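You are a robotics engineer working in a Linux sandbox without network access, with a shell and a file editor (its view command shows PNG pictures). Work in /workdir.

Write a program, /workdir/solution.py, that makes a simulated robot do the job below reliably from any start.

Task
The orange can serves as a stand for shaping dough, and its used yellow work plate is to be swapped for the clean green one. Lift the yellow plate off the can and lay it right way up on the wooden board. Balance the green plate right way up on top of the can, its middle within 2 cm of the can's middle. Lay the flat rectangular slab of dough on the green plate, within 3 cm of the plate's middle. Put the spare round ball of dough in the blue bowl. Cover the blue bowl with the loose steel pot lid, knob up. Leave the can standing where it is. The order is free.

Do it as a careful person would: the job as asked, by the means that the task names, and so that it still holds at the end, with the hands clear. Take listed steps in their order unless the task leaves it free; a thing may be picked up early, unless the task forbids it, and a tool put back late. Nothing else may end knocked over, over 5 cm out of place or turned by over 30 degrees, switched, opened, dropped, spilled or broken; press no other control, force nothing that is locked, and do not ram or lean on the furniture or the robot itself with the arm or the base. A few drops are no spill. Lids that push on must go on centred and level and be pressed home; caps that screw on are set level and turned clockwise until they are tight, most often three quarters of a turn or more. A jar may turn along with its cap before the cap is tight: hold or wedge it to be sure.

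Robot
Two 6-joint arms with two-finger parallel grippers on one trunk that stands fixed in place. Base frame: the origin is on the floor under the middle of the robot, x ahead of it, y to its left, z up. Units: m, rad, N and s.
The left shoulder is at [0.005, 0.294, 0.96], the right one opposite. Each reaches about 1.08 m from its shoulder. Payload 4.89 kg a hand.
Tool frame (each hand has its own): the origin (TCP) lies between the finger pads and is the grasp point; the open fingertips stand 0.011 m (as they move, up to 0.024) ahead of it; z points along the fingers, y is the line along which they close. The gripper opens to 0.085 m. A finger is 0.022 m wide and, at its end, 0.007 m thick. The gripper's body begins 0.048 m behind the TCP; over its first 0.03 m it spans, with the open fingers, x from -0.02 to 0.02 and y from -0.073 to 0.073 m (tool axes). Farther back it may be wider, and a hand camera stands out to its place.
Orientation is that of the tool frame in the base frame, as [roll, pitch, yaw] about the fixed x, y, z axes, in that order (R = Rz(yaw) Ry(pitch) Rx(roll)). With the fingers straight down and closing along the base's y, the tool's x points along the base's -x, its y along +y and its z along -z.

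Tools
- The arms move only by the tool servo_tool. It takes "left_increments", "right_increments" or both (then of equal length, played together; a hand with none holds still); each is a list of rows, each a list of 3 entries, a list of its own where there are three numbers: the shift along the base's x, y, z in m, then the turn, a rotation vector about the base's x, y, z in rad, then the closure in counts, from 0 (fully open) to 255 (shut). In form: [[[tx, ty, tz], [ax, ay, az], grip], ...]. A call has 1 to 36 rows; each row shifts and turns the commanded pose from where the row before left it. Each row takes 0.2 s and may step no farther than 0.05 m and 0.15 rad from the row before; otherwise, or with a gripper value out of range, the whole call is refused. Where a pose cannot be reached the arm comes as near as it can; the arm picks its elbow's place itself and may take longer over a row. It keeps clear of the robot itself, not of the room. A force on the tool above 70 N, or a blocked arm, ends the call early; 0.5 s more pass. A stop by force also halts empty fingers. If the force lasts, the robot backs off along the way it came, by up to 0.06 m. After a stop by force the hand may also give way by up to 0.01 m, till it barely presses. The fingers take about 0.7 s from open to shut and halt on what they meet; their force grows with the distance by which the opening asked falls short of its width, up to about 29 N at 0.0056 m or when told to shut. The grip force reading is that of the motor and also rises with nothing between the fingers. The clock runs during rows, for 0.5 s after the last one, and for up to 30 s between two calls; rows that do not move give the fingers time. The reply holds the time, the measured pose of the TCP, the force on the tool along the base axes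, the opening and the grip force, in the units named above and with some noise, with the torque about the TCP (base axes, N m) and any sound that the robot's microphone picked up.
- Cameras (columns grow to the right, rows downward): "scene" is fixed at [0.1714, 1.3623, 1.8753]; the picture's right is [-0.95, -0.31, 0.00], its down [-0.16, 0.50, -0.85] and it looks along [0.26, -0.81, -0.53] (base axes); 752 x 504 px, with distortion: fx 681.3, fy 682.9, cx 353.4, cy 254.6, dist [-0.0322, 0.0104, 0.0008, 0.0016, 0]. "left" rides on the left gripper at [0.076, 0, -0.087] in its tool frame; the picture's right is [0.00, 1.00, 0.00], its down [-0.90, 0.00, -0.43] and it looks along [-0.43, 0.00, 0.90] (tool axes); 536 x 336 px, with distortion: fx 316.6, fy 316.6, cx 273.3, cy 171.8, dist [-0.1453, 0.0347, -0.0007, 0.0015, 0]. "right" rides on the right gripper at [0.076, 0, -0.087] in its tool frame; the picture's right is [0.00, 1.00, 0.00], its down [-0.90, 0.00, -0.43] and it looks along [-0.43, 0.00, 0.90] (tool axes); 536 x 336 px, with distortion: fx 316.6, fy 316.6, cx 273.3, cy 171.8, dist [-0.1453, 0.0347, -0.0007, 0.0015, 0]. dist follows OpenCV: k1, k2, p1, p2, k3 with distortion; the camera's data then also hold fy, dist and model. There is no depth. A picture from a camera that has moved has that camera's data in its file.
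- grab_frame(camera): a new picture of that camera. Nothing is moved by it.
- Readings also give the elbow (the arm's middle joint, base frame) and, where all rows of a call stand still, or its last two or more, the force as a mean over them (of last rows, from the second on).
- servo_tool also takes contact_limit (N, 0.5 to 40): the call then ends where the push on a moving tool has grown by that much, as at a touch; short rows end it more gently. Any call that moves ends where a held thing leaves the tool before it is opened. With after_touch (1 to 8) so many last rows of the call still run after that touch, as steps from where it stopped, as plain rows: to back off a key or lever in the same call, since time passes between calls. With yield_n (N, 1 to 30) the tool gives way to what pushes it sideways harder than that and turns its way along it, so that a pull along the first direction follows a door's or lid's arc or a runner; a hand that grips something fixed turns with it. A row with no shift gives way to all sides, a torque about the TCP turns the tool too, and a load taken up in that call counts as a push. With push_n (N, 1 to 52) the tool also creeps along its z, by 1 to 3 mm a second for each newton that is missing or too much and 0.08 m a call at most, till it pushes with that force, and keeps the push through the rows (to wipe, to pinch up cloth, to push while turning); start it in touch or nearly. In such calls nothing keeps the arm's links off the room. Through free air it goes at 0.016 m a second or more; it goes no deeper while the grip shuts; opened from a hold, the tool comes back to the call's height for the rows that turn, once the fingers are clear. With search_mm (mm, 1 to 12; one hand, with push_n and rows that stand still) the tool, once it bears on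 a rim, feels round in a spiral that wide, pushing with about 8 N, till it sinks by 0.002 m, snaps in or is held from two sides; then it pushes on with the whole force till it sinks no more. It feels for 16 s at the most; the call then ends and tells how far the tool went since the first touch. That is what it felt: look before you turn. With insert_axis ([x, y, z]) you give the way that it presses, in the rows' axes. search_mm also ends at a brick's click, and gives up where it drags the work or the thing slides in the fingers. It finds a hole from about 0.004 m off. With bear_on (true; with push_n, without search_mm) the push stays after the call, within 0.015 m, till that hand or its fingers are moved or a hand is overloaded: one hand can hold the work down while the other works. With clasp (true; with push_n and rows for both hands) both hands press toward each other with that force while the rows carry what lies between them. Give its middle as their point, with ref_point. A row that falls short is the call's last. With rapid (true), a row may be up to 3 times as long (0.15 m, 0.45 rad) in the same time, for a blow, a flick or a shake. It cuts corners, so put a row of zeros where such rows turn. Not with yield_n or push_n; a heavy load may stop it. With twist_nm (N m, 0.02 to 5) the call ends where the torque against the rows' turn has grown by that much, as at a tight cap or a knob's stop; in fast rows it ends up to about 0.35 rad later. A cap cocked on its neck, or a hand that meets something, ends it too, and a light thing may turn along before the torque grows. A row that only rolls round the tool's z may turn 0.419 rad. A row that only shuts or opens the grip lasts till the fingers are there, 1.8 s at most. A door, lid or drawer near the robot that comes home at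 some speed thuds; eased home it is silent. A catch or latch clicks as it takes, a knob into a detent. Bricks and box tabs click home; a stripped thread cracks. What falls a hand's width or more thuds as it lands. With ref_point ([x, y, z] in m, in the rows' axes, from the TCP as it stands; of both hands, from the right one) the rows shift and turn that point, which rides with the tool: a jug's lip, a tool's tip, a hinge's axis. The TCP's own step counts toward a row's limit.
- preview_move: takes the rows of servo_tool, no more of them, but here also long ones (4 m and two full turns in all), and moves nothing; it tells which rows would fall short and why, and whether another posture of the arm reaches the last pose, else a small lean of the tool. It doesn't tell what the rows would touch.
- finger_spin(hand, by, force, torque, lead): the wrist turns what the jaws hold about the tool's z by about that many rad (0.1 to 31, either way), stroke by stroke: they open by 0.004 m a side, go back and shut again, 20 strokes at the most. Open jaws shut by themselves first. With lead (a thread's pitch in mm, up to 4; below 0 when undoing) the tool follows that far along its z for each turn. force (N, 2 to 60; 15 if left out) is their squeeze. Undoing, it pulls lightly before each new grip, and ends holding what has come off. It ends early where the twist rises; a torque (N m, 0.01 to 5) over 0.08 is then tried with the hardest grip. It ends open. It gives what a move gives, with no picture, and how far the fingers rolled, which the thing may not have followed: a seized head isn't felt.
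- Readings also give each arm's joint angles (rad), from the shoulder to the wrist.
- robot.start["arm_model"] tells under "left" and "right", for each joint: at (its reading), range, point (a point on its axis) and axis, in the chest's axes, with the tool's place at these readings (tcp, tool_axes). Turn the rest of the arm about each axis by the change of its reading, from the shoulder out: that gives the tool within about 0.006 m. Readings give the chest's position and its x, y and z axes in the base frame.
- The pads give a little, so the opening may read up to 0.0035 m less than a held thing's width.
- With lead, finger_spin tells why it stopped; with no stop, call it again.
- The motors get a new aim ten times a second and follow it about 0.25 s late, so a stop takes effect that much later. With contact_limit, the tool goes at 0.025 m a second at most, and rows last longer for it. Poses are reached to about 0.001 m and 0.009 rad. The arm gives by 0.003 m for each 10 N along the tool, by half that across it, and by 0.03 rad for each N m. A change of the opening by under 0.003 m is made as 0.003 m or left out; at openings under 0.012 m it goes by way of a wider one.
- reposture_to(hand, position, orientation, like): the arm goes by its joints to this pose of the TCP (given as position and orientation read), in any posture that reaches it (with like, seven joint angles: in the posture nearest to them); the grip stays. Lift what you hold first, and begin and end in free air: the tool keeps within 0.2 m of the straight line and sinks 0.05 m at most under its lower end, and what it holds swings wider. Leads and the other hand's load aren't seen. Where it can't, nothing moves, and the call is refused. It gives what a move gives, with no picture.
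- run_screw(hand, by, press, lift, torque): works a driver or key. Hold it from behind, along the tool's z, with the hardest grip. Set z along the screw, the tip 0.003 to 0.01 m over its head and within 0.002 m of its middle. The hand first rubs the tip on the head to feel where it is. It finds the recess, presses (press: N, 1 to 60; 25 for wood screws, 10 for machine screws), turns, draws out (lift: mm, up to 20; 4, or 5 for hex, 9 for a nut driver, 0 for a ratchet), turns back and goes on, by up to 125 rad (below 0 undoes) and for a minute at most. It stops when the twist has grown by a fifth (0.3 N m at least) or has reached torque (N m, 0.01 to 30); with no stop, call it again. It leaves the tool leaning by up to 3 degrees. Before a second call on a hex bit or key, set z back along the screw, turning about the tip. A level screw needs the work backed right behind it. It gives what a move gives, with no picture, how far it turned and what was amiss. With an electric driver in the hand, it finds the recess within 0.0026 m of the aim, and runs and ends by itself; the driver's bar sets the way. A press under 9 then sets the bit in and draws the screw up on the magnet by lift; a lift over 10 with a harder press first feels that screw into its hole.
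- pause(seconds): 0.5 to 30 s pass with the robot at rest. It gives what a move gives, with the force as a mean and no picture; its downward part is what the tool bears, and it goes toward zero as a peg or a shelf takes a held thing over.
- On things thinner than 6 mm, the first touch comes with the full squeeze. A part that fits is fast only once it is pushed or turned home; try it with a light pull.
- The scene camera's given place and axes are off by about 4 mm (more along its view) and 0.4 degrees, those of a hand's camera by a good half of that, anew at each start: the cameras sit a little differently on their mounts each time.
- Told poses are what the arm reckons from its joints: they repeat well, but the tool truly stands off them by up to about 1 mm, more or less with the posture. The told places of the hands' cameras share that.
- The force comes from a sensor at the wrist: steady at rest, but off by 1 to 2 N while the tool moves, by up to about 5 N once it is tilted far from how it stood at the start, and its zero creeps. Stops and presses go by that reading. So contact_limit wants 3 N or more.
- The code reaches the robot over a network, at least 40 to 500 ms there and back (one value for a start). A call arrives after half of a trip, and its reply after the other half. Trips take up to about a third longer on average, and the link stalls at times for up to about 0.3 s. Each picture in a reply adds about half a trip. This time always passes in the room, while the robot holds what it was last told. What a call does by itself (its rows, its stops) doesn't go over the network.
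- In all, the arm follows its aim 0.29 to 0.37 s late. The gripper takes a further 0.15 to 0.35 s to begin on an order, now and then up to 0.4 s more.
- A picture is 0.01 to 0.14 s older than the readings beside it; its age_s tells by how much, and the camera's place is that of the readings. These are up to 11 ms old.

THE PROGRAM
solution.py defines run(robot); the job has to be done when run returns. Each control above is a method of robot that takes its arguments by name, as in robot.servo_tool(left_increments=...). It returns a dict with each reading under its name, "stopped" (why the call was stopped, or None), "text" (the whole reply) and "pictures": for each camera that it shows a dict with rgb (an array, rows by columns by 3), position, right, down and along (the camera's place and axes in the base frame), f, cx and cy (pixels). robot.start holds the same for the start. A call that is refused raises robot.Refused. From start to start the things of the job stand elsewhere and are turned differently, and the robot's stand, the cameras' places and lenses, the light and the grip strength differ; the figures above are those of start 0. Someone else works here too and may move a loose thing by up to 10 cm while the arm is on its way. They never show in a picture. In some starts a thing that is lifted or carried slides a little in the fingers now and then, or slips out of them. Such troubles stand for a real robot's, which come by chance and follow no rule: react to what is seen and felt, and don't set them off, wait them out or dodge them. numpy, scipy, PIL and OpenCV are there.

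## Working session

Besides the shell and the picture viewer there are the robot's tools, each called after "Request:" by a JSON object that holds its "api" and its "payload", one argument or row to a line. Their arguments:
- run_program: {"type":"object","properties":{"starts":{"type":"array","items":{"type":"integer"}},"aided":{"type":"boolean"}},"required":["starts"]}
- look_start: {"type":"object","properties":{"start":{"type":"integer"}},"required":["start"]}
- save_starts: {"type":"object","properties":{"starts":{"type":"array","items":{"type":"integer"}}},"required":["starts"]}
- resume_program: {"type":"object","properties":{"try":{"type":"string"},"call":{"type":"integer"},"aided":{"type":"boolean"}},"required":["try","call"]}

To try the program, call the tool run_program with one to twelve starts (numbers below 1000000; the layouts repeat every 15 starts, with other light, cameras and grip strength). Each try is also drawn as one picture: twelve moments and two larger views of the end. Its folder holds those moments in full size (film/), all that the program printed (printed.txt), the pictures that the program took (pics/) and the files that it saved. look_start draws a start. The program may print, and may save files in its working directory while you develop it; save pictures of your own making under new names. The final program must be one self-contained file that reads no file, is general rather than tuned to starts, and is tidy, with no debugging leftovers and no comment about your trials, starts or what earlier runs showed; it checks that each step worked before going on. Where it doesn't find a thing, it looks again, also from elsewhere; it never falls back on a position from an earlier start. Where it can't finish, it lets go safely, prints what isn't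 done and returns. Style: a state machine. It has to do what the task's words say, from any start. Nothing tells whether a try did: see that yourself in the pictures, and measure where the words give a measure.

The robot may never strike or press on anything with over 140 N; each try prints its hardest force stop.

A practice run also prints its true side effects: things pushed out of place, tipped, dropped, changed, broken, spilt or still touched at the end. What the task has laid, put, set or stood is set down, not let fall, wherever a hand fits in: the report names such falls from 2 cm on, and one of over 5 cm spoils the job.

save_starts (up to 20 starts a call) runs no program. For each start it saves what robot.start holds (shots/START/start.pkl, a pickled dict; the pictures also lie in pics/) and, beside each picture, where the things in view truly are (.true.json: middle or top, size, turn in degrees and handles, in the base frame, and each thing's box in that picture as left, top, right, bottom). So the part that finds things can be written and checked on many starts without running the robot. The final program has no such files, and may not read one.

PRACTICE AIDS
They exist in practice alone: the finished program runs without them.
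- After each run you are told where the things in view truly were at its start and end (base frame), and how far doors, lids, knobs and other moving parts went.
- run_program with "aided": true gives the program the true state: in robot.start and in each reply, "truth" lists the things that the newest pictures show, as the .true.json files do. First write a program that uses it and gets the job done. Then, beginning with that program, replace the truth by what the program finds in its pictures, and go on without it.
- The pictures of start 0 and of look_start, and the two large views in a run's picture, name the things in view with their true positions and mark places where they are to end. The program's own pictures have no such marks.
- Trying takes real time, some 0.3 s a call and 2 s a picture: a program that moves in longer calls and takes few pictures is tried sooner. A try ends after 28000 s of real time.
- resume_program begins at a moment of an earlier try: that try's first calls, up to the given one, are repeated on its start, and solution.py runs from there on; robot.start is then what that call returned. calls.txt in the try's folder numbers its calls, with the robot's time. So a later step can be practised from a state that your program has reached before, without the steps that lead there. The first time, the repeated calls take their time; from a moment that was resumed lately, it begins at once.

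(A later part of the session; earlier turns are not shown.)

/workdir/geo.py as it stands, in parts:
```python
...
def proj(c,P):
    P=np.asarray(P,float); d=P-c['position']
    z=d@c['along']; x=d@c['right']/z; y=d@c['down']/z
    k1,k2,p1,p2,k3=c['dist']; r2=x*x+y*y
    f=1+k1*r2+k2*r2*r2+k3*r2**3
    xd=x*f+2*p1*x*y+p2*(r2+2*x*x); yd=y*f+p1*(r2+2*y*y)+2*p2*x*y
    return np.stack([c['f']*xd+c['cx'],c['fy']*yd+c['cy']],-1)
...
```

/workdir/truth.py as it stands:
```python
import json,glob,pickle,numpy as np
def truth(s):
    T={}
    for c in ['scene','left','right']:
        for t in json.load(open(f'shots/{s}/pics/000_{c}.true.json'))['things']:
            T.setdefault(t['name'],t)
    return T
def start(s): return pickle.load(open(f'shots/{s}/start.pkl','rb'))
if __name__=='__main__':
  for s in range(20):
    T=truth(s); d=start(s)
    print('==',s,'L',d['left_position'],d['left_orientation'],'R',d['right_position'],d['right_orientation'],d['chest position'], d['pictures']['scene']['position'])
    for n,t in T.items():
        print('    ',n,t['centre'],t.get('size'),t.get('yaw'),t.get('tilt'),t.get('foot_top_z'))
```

View /workdir/view/o.png

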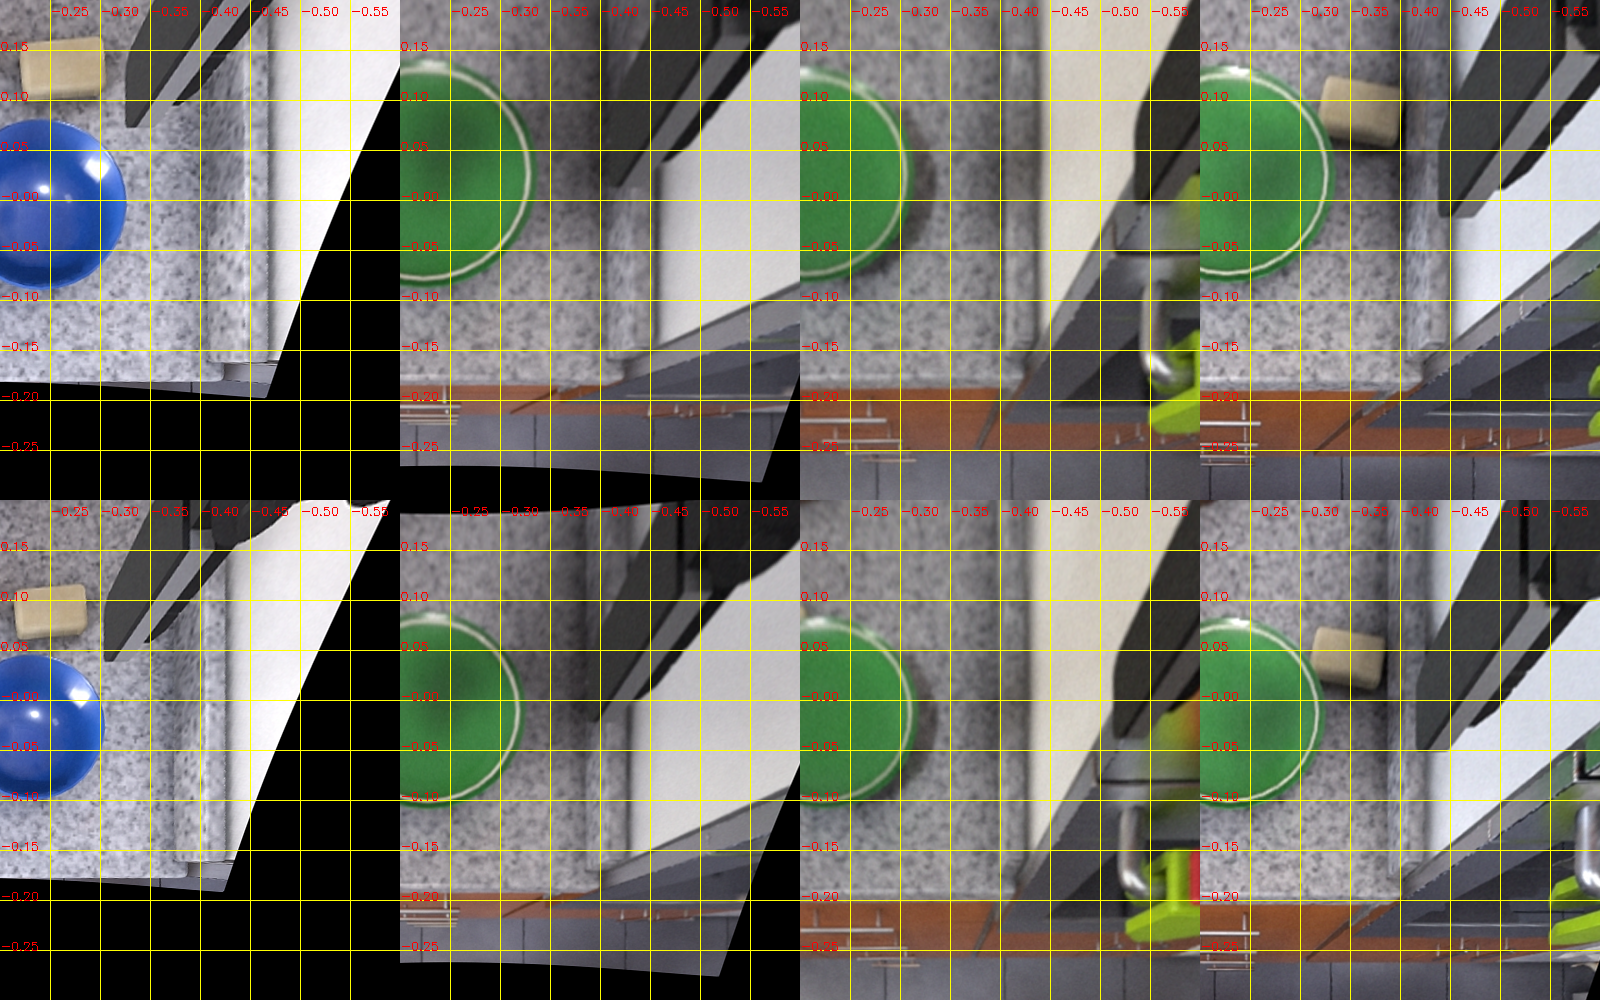

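View /workdir/view/o2.png

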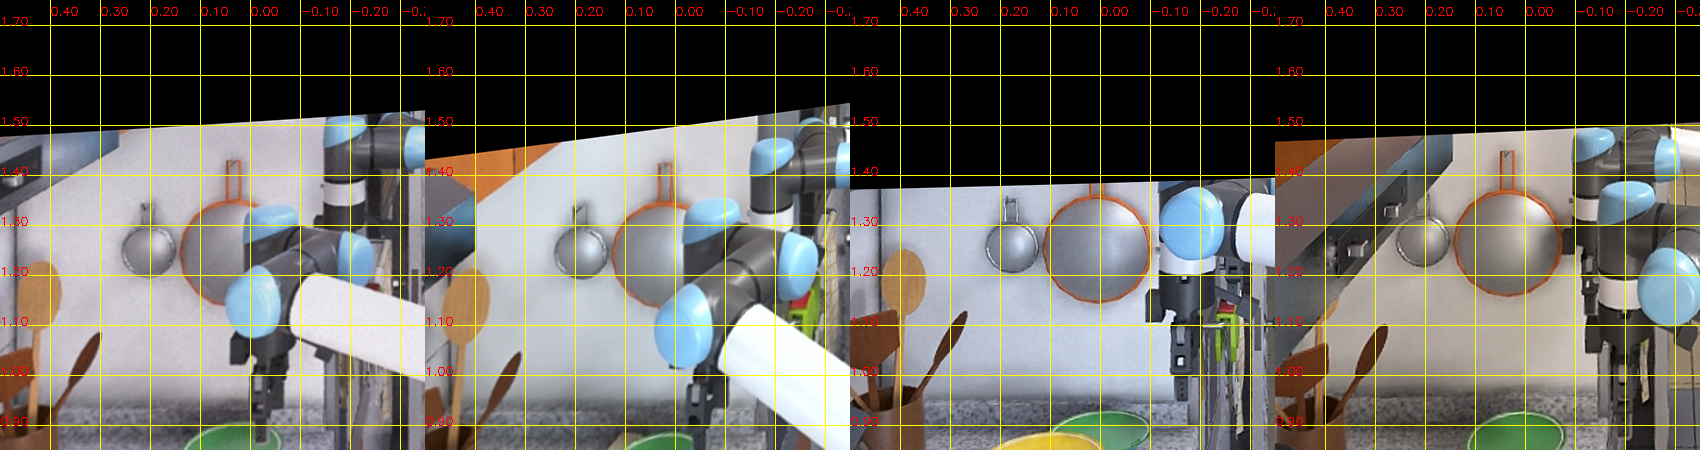

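```bash
cd /workdir; cat > dev/a_head.py <<'E'
"""Swap the plate on the can, lay the slab on it, put the ball in the bowl and cover it.

A state machine looks, picks the next unfinished step, plans it against a model of the
room, carries it out with guarded moves and checks the outcome in new pictures.
"""
from dataclasses import dataclass, replace
from itertools import product

import cv2
import numpy as np
from scipy.optimize import least_squares
from scipy.spatial.transform import Rotation

UP = np.array([0.0, 0.0, 1.0])
HANDS = ("left", "right")

# Sizes of the things (m).
PLATE_R, PLATE_H, PLATE_FOOT_R = 0.090, 0.023, 0.043
CAN_R, CAN_H = 0.045, 0.115
BOWL_R, BOWL_H, BOWL_FOOT_R = 0.069, 0.061, 0.035
LID_R, LID_H, KNOB_R, KNOB_H = 0.089, 0.045, 0.016, 0.010
BOARD = np.array([0.26, 0.18, 0.016])
SLAB = np.array([0.08, 0.05, 0.018])
BALL_R, BALL_H = 0.025, 0.035
PLATES = ("yellow", "green")

# The gripper and its camera, in the tool frame.
FULL_OPEN = 0.0853
CAMERA_AT = np.array([0.076, 0.0, -0.087])
CAMERA_AXES = np.array([[0.0, 1.0, 0.0], [-0.9035, 0.0, -0.4286], [-0.4286, 0.0, 0.9035]])


def unit(v):
    v = np.asarray(v, float)
    return v / np.maximum(np.linalg.norm(v, axis=-1, keepdims=True), 1e-12)


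def dot(a, b):
    return np.sum(a * b, axis=-1)


def turn(rotvec):
    return Rotation.from_rotvec(rotvec).as_matrix()


def heading(angle):
    """Horizontal unit vector(s) at an angle from the base's x."""
    angle = np.asarray(angle, float)
    return np.stack([np.cos(angle), np.sin(angle), np.zeros_like(angle)], -1)


def tool_frame(closing, pointing):
    """Tool orientation(s) with the fingers along `pointing`, closing along `closing`."""
    z = unit(pointing)
    y = unit(closing - dot(closing, z)[..., None] * z)
    return np.stack([np.cross(y, z), y, z], -1)


def righting(axis):
    """The smallest rotation that brings an axis upright."""
    swing = np.cross(axis, UP)
    return turn(unit(swing) * np.arctan2(np.linalg.norm(swing), axis[2]))


def flat_distance(a, b):
    return float(np.hypot(a[0] - b[0], a[1] - b[1]))


@dataclass
class Thing:
    """A thing's pose: the middle of its underside and its own axes."""
    name: str
    p: np.ndarray
    R: np.ndarray

    def at(self, height):
        return self.p + height * self.R[:, 2]

    @property
    def tilt(self):
        return float(np.arccos(np.clip(self.R[2, 2], -1, 1)))

    @property
    def yaw(self):
        return float(np.arctan2(self.R[1, 0], self.R[0, 0]))


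@dataclass
class Room:
    """The counter's height, the x of its front edge and the y of the side wall."""
    top: float
    front: float
    wall: float

E
cat > dev/b_kin.py <<'E'

# ---------------------------------------------------------------- arms and clearance

def fingertip(width):
    """How far the fingertips stand ahead of the TCP at an opening."""
    return np.sqrt(0.0575 ** 2 - (width / 2 - 0.0055) ** 2) - 0.0331


def hand_spheres(width):
    """Spheres (x, y, z, r) that cover the fingers and then the rest of the hand."""
    half, tip = width / 2, fingertip(width)
    swing = np.arccos((half - 0.0055) / 0.0575) - np.radians(50)
    knuckle = np.array([0.0306 + 0.0317 * np.cos(swing - 0.12), -0.083 + 0.0317 * np.sin(swing - 0.12)])
    joint = np.array([half + 0.0257, tip - 0.0505])
    pads = [(x, s * (half + 0.0035), tip - back, 0.0035) for s in (1, -1)
            for x in (-0.008, 0.0, 0.008) for back in (0.003, 0.012, 0.022)]
    links = [(half + 0.009, tip - 0.035, 0.007), (half + 0.014, tip - 0.045, 0.009),
             (*joint, 0.008), (*(joint + knuckle) / 2, 0.008), (*knuckle, 0.010)]
    body = [(x, s * y, z, r) for s in (1, -1) for x in (-0.011, 0.011) for y, z, r in links]
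    body += [(0, y, -0.068, 0.021) for y in (-0.022, 0, 0.022)]
    body += [(0, 0, z, 0.042) for z in (-0.11, -0.14, -0.17, -0.205, -0.242, -0.27)]
    body += [(-0.043, y, z, 0.019) for y in (-0.012, 0.012) for z in (-0.09, -0.11)]
    body += [(0.083, y, -0.102, 0.022) for y in (-0.012, 0.012)] + [(0.055, 0, -0.115, 0.012)]
    return np.array(pads), np.array(body)


class Arm:
    """Closed-form kinematics of one arm in its elbow-up posture, for batches of poses."""

    def __init__(self, hand, model, chest):
        point, axis = np.array(model["point"]), np.array(model["axis"])
        self.hand = hand
        self.side = 1 if hand == "left" else -1
        self.base = point[0] + chest
        self.limits = np.delete(np.array(model["range"]), 2, axis=0)
        across = unit(axis[1])

        def in_plane(v):
            return float(np.linalg.norm(v - (v @ across) * across))

        self.upper = in_plane(point[3] - point[1])
        self.fore = in_plane(point[4] - point[3])
        self.offset = abs((point[5] - point[0]) @ across)
        self.wrist = float((point[6] - point[5]) @ unit(axis[5]) * self.side)
        self.tool = float((model["tcp"] - point[5]) @ np.array(model["tool_axes"][2]))

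    def joints(self, p, R):
        """Joint angles for TCP poses, and how much reach (m) each has to spare."""
        x, z = R[..., 0], R[..., 2]
        d = p - self.tool * z - self.base
        span = np.maximum(np.hypot(d[..., 0], d[..., 1]), self.offset + 1e-6)
        azimuth = np.arctan2(d[..., 1], d[..., 0]) + self.side * np.arcsin(self.offset / span)
        out, across = heading(azimuth), heading(azimuth + np.pi / 2)
        pitch = np.arctan2(-z[..., 2], dot(z, out))
        link = np.sin(pitch)[..., None] * out + np.cos(pitch)[..., None] * UP
        d = d - self.wrist * link
        ahead, high = dot(d, out), d[..., 2]
        reach = np.hypot(ahead, high)
        elbow = np.arccos(np.clip((reach ** 2 - self.upper ** 2 - self.fore ** 2)
                                  / (2 * self.upper * self.fore), -1, 1))
        shoulder = np.arctan2(ahead, high) - np.arctan2(self.fore * np.sin(elbow),
                                                        self.upper + self.fore * np.cos(elbow))
        q = np.stack([-self.side * azimuth, shoulder, elbow, shoulder + elbow - pitch + np.pi / 2,
                      np.arccos(np.clip(-self.side * dot(z, across), -1, 1)),
                      np.arctan2(self.side * dot(z, np.cross(link, x)), -dot(link, x))], -1)
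        return q, self.upper + self.fore - reach

    def chain(self, q):
        """Elbow and wrist in the arm's plane, the wrist's link, and the plane's inward normal."""
        azimuth = -self.side * q[..., 0]
        out = heading(azimuth)

        def leaning(angle):
            return np.sin(angle)[..., None] * out + np.cos(angle)[..., None] * UP

        elbow = self.base + self.upper * leaning(q[..., 1])
        wrist = elbow + self.fore * leaning(q[..., 1] + q[..., 2])
        link = leaning(q[..., 1] + q[..., 2] - q[..., 3] + np.pi / 2)
        return elbow, wrist, link, -self.side * heading(azimuth + np.pi / 2)

    def pose(self, q):
        _, wrist, link, inward = self.chain(q)
        bend, roll = q[..., 4:5], q[..., 5:6]
        z = np.sin(bend) * self.side * np.cross(link, inward) + np.cos(bend) * inward
        x = -np.cos(roll) * link + self.side * np.sin(roll) * np.cross(z, link)
        p = wrist + self.offset * inward + self.wrist * link + self.tool * z
        return p, np.stack([x, np.cross(z, x), z], -1)

    def spheres(self, q):
        """Centres and radii of spheres on the upper arm (first five), forearm and wrist."""
        elbow, wrist, link, inward = self.chain(q)
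        bend = wrist + self.offset * inward
        parts = [(self.base + t * (elbow - self.base) + 0.138 * inward, 0.062) for t in np.linspace(0, 1, 5)]
        parts += [(elbow + t * inward, 0.06) for t in (0.02, 0.08)]
        parts += [(elbow + t * (wrist - elbow) + 0.007 * inward, 0.042) for t in np.linspace(0.12, 1, 10)]
        parts += [(wrist + t * inward, 0.043) for t in (-0.015, 0.05, 0.09)]
        parts += [(bend + t * link, 0.043) for t in (-0.02, 0.015, 0.055)]
        return np.stack([c for c, _ in parts], -2), np.array([r for _, r in parts])

    def ease(self, q, spare):
        """Above zero where a posture is clear of stretch, joint limits and a straight wrist."""
        to_limit = np.minimum(q - self.limits[:, 0], self.limits[:, 1] - q).min(-1) - 0.07
        return np.minimum.reduce([3 * (spare - 0.005), 0.3 * to_limit, 0.2 * (np.sin(q[..., 4]) - 0.35)])


def box_distance(points, low, high):
    d = np.maximum(np.asarray(low) - points, points - np.asarray(high))
    return np.linalg.norm(np.maximum(d, 0), axis=-1) + np.minimum(d.max(-1), 0)


PROFILES = {  # polylines (radius, height) of turned shapes, and half their wall
    "plate": ([(0, 0.003), (PLATE_FOOT_R, 0.003), (PLATE_R - 0.002, PLATE_H - 0.002)], 0.0025),
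    "bowl": ([(0, 0.004), (BOWL_FOOT_R, 0.004), (0.057, 0.028), (BOWL_R - 0.001, BOWL_H - 0.003)], 0.0035),
    "lid": ([(LID_R - 0.002, 0.002), (0, 0.021), (0, 0.04), (KNOB_R - 0.004, 0.04)], 0.004),
}


def thing_distance(thing, points):
    local = (points - thing.p) @ thing.R
    if thing.name in ("board", "slab"):
        size = BOARD if thing.name == "board" else SLAB
        return box_distance(local, size * [-0.5, -0.5, 0], size * [0.5, 0.5, 1])
    section = np.stack([np.hypot(local[..., 0], local[..., 1]), local[..., 2]], -1)
    if thing.name == "can":
        return box_distance(section, (-CAN_R, 0), (CAN_R, CAN_H))
    if thing.name == "ball":
        core = BALL_R + 0.003 - BALL_H / 2
        return box_distance(section, (-core, BALL_H / 2), (core, BALL_H / 2)) - BALL_H / 2
    line, wall = PROFILES["plate" if thing.name in PLATES else thing.name]
    nearest = np.inf
    for a, b in zip(np.array(line[:-1]), np.array(line[1:])):
        along = np.clip((section - a) @ (b - a) / ((b - a) @ (b - a)), 0, 1)
        nearest = np.minimum(nearest, np.linalg.norm(section - a - along[..., None] * (b - a), axis=-1))
    return nearest - wall


def thing_spheres(name):
    """Spheres that cover a carried thing, in its own frame."""
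    def ring(radius, height, r, n):
        return [(*(radius * heading(a)[:2]), height, r) for a in np.arange(n) * 2 * np.pi / n]

    if name in PLATES:
        return np.array(ring(PLATE_R - 0.004, PLATE_H - 0.004, 0.004, 28) + ring(0.064, 0.012, 0.004, 16)
                        + ring(PLATE_FOOT_R - 0.004, 0.004, 0.004, 10))
    if name == "lid":
        return np.array(ring(LID_R - 0.004, 0.004, 0.004, 28) + ring(0.05, 0.012, 0.004, 12))
    if name == "slab":
        return np.array([(x, y, 0.009, 0.009) for x in np.linspace(-0.032, 0.032, 5) for y in (-0.017, 0.017)])
    return np.array(ring(BALL_R - BALL_H / 2, BALL_H / 2, BALL_H / 2, 4))


# Fixed furniture and clutter as boxes (low, high), measured from the corner in which the
# counter's front edge meets the side wall.
FAR = 3.0
COUNTER = ((0, -FAR, -FAR), (FAR, FAR, 0))
FITTINGS = (
    ((-0.045, -FAR, -FAR), (0.01, FAR, -0.05)),     # cupboard handles
    ((-0.005, -FAR, -FAR), (FAR, 0, FAR)),          # side wall and oven tower
    ((0.02, -FAR, -FAR), (FAR, 0.022, 0.05)),       # upstand
    ((-0.085, -FAR, -0.1), (0, -0.03, 0.33)),       # oven handle and what hangs on it
    ((0.095, -FAR, 0.24), (0.44, 0.05, 0.55)),      # strainers
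    ((0.43, 0.19, -FAR), (FAR, 0.75, 0.19)),        # pots and jar
    ((0.355, 0.23, 0.20), (FAR, 0.42, 0.42)),       # wooden spoons
    ((0.36, 0.51, 0.16), (FAR, 0.80, 0.32)),        # spatulas
    ((0.58, -FAR, -FAR), (FAR, FAR, FAR)),          # back wall
    ((0.10, 0.79, -FAR), (FAR, FAR, 0.012)),        # hob
    ((0.10, 0.825, -FAR), (FAR, FAR, 0.05)),        # pan supports
    ((0.33, 0.80, -FAR), (FAR, FAR, 0.32)),         # kettles
    ((0.10, -FAR, 0.66), (FAR, FAR, FAR)),          # wall cupboards and hood
)
TRUNK = (((-0.3, -0.7, 0), (0.19, 0.7, 0.80)), ((-0.3, -0.1, 0), (0.03, 0.1, 1.8)))


class Space:
    """What one arm has to keep clear of: the room, the things and the other arm."""

    def __init__(self, arm, room, things, other):
        self.arm, self.room, self.things, self.other = arm, room, list(things), other
        self.corner = np.array([room.front, room.wall, room.top])

    def without(self, *names):
        return Space(self.arm, self.room, [t for t in self.things if t.name not in names], self.other)

    def distance(self, points, counter=True):
        """Distance from points to the nearest fitting or thing."""
        local = points - self.corner
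        d = np.full(points.shape[:-1], 1.0)
        for low, high in FITTINGS + ((COUNTER,) if counter else ()):
            d = np.minimum(d, box_distance(local, low, high))
        for thing in self.things:
            d = np.minimum(d, thing_distance(thing, points))
        return d

    def robot_distance(self, points):
        d = np.minimum(*(box_distance(points, low, high) for low, high in TRUNK))
        for sphere in self.other:
            d = np.minimum(d, np.linalg.norm(points - sphere[:3], axis=-1) - sphere[3] - 0.02)
        return d

    def clearance(self, p, R, width, load=None, touch=(), tips_down=False):
        """The least gap (m) at each pose; below zero where it collides or is out of reach.

        `load` holds spheres of a carried thing in the tool frame. The finger pads and the
        load may touch the things named in `touch`, and with `tips_down` the counter.
        """
        q, spare = self.arm.joints(p, R)
        gap = self.arm.ease(q, spare)
        live = gap > 0
        p, R, q = p[live], R[live], q[live]

        def placed(spheres):
            return p[:, None] + spheres[:, :3] @ R.transpose(0, 2, 1)

        pads, body = hand_spheres(width)
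        if load is not None:
            pads = np.vstack([pads, load])
        links, radii = self.arm.spheres(q)
        at_pads, at_body = placed(pads), placed(body)
        moving = np.concatenate([links[:, 7:], at_body, at_pads[:, ::4]], 1)
        moving_r = np.concatenate([radii[7:], body[:, 3], pads[::4, 3]])
        far_end = np.linalg.norm(moving[:, 10:, None] - links[:, None, :3], axis=-1)
        gaps = [self.without(*touch).distance(at_pads, not tips_down) - pads[:, 3],
                self.distance(at_body) - body[:, 3],
                self.distance(links) - radii - 0.008,
                self.robot_distance(moving) - moving_r,
                far_end.min(-1) - moving_r[10:] - radii[0] - 0.015]
        gap[live] = np.minimum.reduce([gap[live]] + [g.min(-1) for g in gaps])
        return gap

E
cat > tmp2.py <<'E'
exec(open('dev/a_head.py').read()+open('dev/b_kin.py').read())
from truth import *
d=start(0)
arms={h:Arm(h,d['arm_model'][h],np.array(d['chest position'])) for h in HANDS}
for h,a in arms.items():
    print(a.upper,a.fore,a.offset,a.wrist,a.tool,a.base)
    p=np.array(d[h+'_position']);R=Rotation.from_euler('xyz',d[h+'_orientation']).as_matrix()
    q,sp=a.joints(p,R); print(q.round(3),d[h+'_joint angles']); p2,R2=a.pose(q); print(p2-p,np.abs(R2-R).max())
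a=arms['left']
q,_=a.joints(np.array([0.4712, 0.2266, 0.9431]),Rotation.from_euler('xyz',[2.033, -0.004, 1.574]).as_matrix()); print(q.round(3),[0.276, 0.391, 0.0, 2.669, 4.152, 1.822, -1.445]); print(a.pose(q))
room=Room(0.9,0.63-0.182,0.03-0.428)
import glob
for n in [14,16,17,18,19,20,21,22,24]:
    r=pickle.load(open(f'runs/003_start0/snap_{n}.pkl','rb'))
    if 'right' not in r['pictures']: continue
    c=r['pictures']['right']; R=np.array([c['right'],c['down'],c['along']]).T@CAMERA_AXES; p=c['position']-R@CAMERA_AT
    a=arms['right']; q,_=a.joints(p,R); L,rad=a.spheres(q); sp=Space(a,room,[],[])
    g=sp.distance(L)-rad; print(n,p.round(3),g.min().round(4),g.argmin(),L[g.argmin()].round(3), a.pose(q)[0].round(3))
E
python3 tmp2.py
```

```text
0.42504298491688614 0.39202765179512783 0.13402542986831198 0.09999129326776893 0.24211202 [0.0601 0.42   0.9598]
[0.413 0.025 1.43  1.455 1.57  0.414] [0.414, 0.026, 0.0, 1.429, 1.454, 1.571, 0.414]
[1.11022302e-16 5.55111512e-17 0.00000000e+00] 1.1102230246251565e-16
0.4249818494668801 0.3920139025367853 0.13396305228989458 0.10000239950051536 0.24202114000000005 [ 0.0601 -0.42    0.9598]
[ 0.128 -0.247  1.505  1.257  1.571  0.129] [0.127, -0.248, 0.0, 1.504, 1.258, 1.571, 0.127]
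[ 0.00000000e+00 -5.55111512e-17  0.00000000e+00] 1.1102230246251565e-16
[ 0.277  0.39   2.669  4.151  1.822 -1.447] [0.276, 0.391, 0.0, 2.669, 4.152, 1.822, -1.445]
(array([0.4712, 0.2266, 0.9431]), array([[-0.00320364,  0.44593082,  0.8950617 ],
       [ 0.99998687, -0.00215168,  0.00465119],
       [ 0.00399999,  0.89506485, -0.44591807]]))
14 [ 0.807 -0.078  1.017] 0.0206 11 [ 0.522 -0.289  1.258] [ 0.807 -0.078  1.017]
16 [ 0.684 -0.144  1.018] -0.0105 17 [ 0.6   -0.315  1.251] [ 0.684 -0.144  1.018]
17 [ 0.644 -0.162  0.984] -0.027 17 [ 0.565 -0.332  1.221] [ 0.644 -0.162  0.984]
18 [ 0.627 -0.157  0.998] -0.0206 17 [ 0.554 -0.326  1.236] [ 0.627 -0.157  0.998]
19 [ 0.65  -0.155  1.005] -0.0181 17 [ 0.578 -0.323  1.244] [ 0.65  -0.155  1.005]
20 [ 0.654 -0.145  1.003] -0.0094 17 [ 0.585 -0.314  1.243] [ 0.654 -0.145  1.003]
21 [ 0.667 -0.142  0.993] -0.0066 17 [ 0.598 -0.312  1.233] [ 0.667 -0.142  0.993]
22 [ 0.674 -0.137  1.008] -0.002 17 [ 0.607 -0.307  1.248] [ 0.674 -0.137  1.008]
24 [0.628 0.03  1.08 ] 0.1239 9 [ 0.361 -0.253  1.323] [0.628 0.03  1.08 ]
```

```bash
cd /workdir; cat > tmp3.py <<'E'
exec(open('dev/a_head.py').read()+open('dev/b_kin.py').read())
from geo import *
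ims=[]
for s,h in [(0,'right'),(1,'left'),(4,'right'),(9,'left'),(12,'left'),(14,'right')]:
    d=start(s); c=dict(d['pictures'][h]); 
    p=np.array(d[h+'_position']);R=Rotation.from_euler('xyz',d[h+'_orientation']).as_matrix()
    print(((c['position']-p)@R).round(4),(np.array([c['right'],c['down'],c['along']])@R).round(4).tolist(),d[h+'_grip_width'],c['cx'],c['cy'])
    c.update(position=CAMERA_AT,right=CAMERA_AXES[0],down=CAMERA_AXES[1],along=CAMERA_AXES[2])
    im=cv2.resize((255*(c['rgb'][...,::-1]/255.)**0.6).astype('u1'),None,fx=4,fy=4,interpolation=cv2.INTER_CUBIC)
    w=d[h+'_grip_width']/2; tip=0.0113
    for sg in (1,-1):
        for x in (0.011,-0.011):
            for y in (w,w+0.007):
                for z in (tip,tip-0.0375):
                    u=(proj(c,np.array([x,sg*y,z]))+0.5)*4-0.5
                    cv2.circle(im,tuple(np.round(u).astype(int).tolist()),3,(0,0,255),-1)
    ims.append(np.hstack([im[200*4:336*4,70*4:190*4],im[200*4:336*4,360*4:480*4]]))
cv2.imwrite('view/o.png',np.vstack([np.hstack(ims[i:i+2]) for i in (0,2,4)])[:,:,:])
E
python3 tmp3.py
```

```text
[ 0.0763 -0.0006 -0.0866] [[0.0013, 1.0, 0.0004], [-0.9034, 0.0012, -0.4288], [-0.4288, 0.0001, 0.9034]] 0.0853 273.3 171.8
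[ 0.0762  0.0002 -0.0862] [[-0.0003, 1.0, -0.0005], [-0.9018, -0.0005, -0.4322], [-0.4322, 0.0003, 0.9018]] 0.0853 273.3 171.8
[ 0.0759 -0.0007 -0.0874] [[-0.0011, 1.0, -0.0014], [-0.9031, -0.0016, -0.4295], [-0.4295, 0.0007, 0.9031]] 0.0853 273.3 171.8
[ 0.0759 -0.0002 -0.0858] [[0.0017, 1.0, 0.0014], [-0.9017, 0.0021, -0.4323], [-0.4323, -0.0005, 0.9017]] 0.0852 273.3 171.8
[ 0.0757 -0.0004 -0.086 ] [[-0.0023, 1.0, 0.0002], [-0.9024, -0.002, -0.4308], [-0.4308, -0.0011, 0.9024]] 0.0851 273.3 171.8
[ 0.0764  0.0002 -0.087 ] [[0.0011, 1.0, 0.0018], [-0.9026, 0.0018, -0.4306], [-0.4306, -0.0011, 0.9026]] 0.0851 273.3 171.8
```

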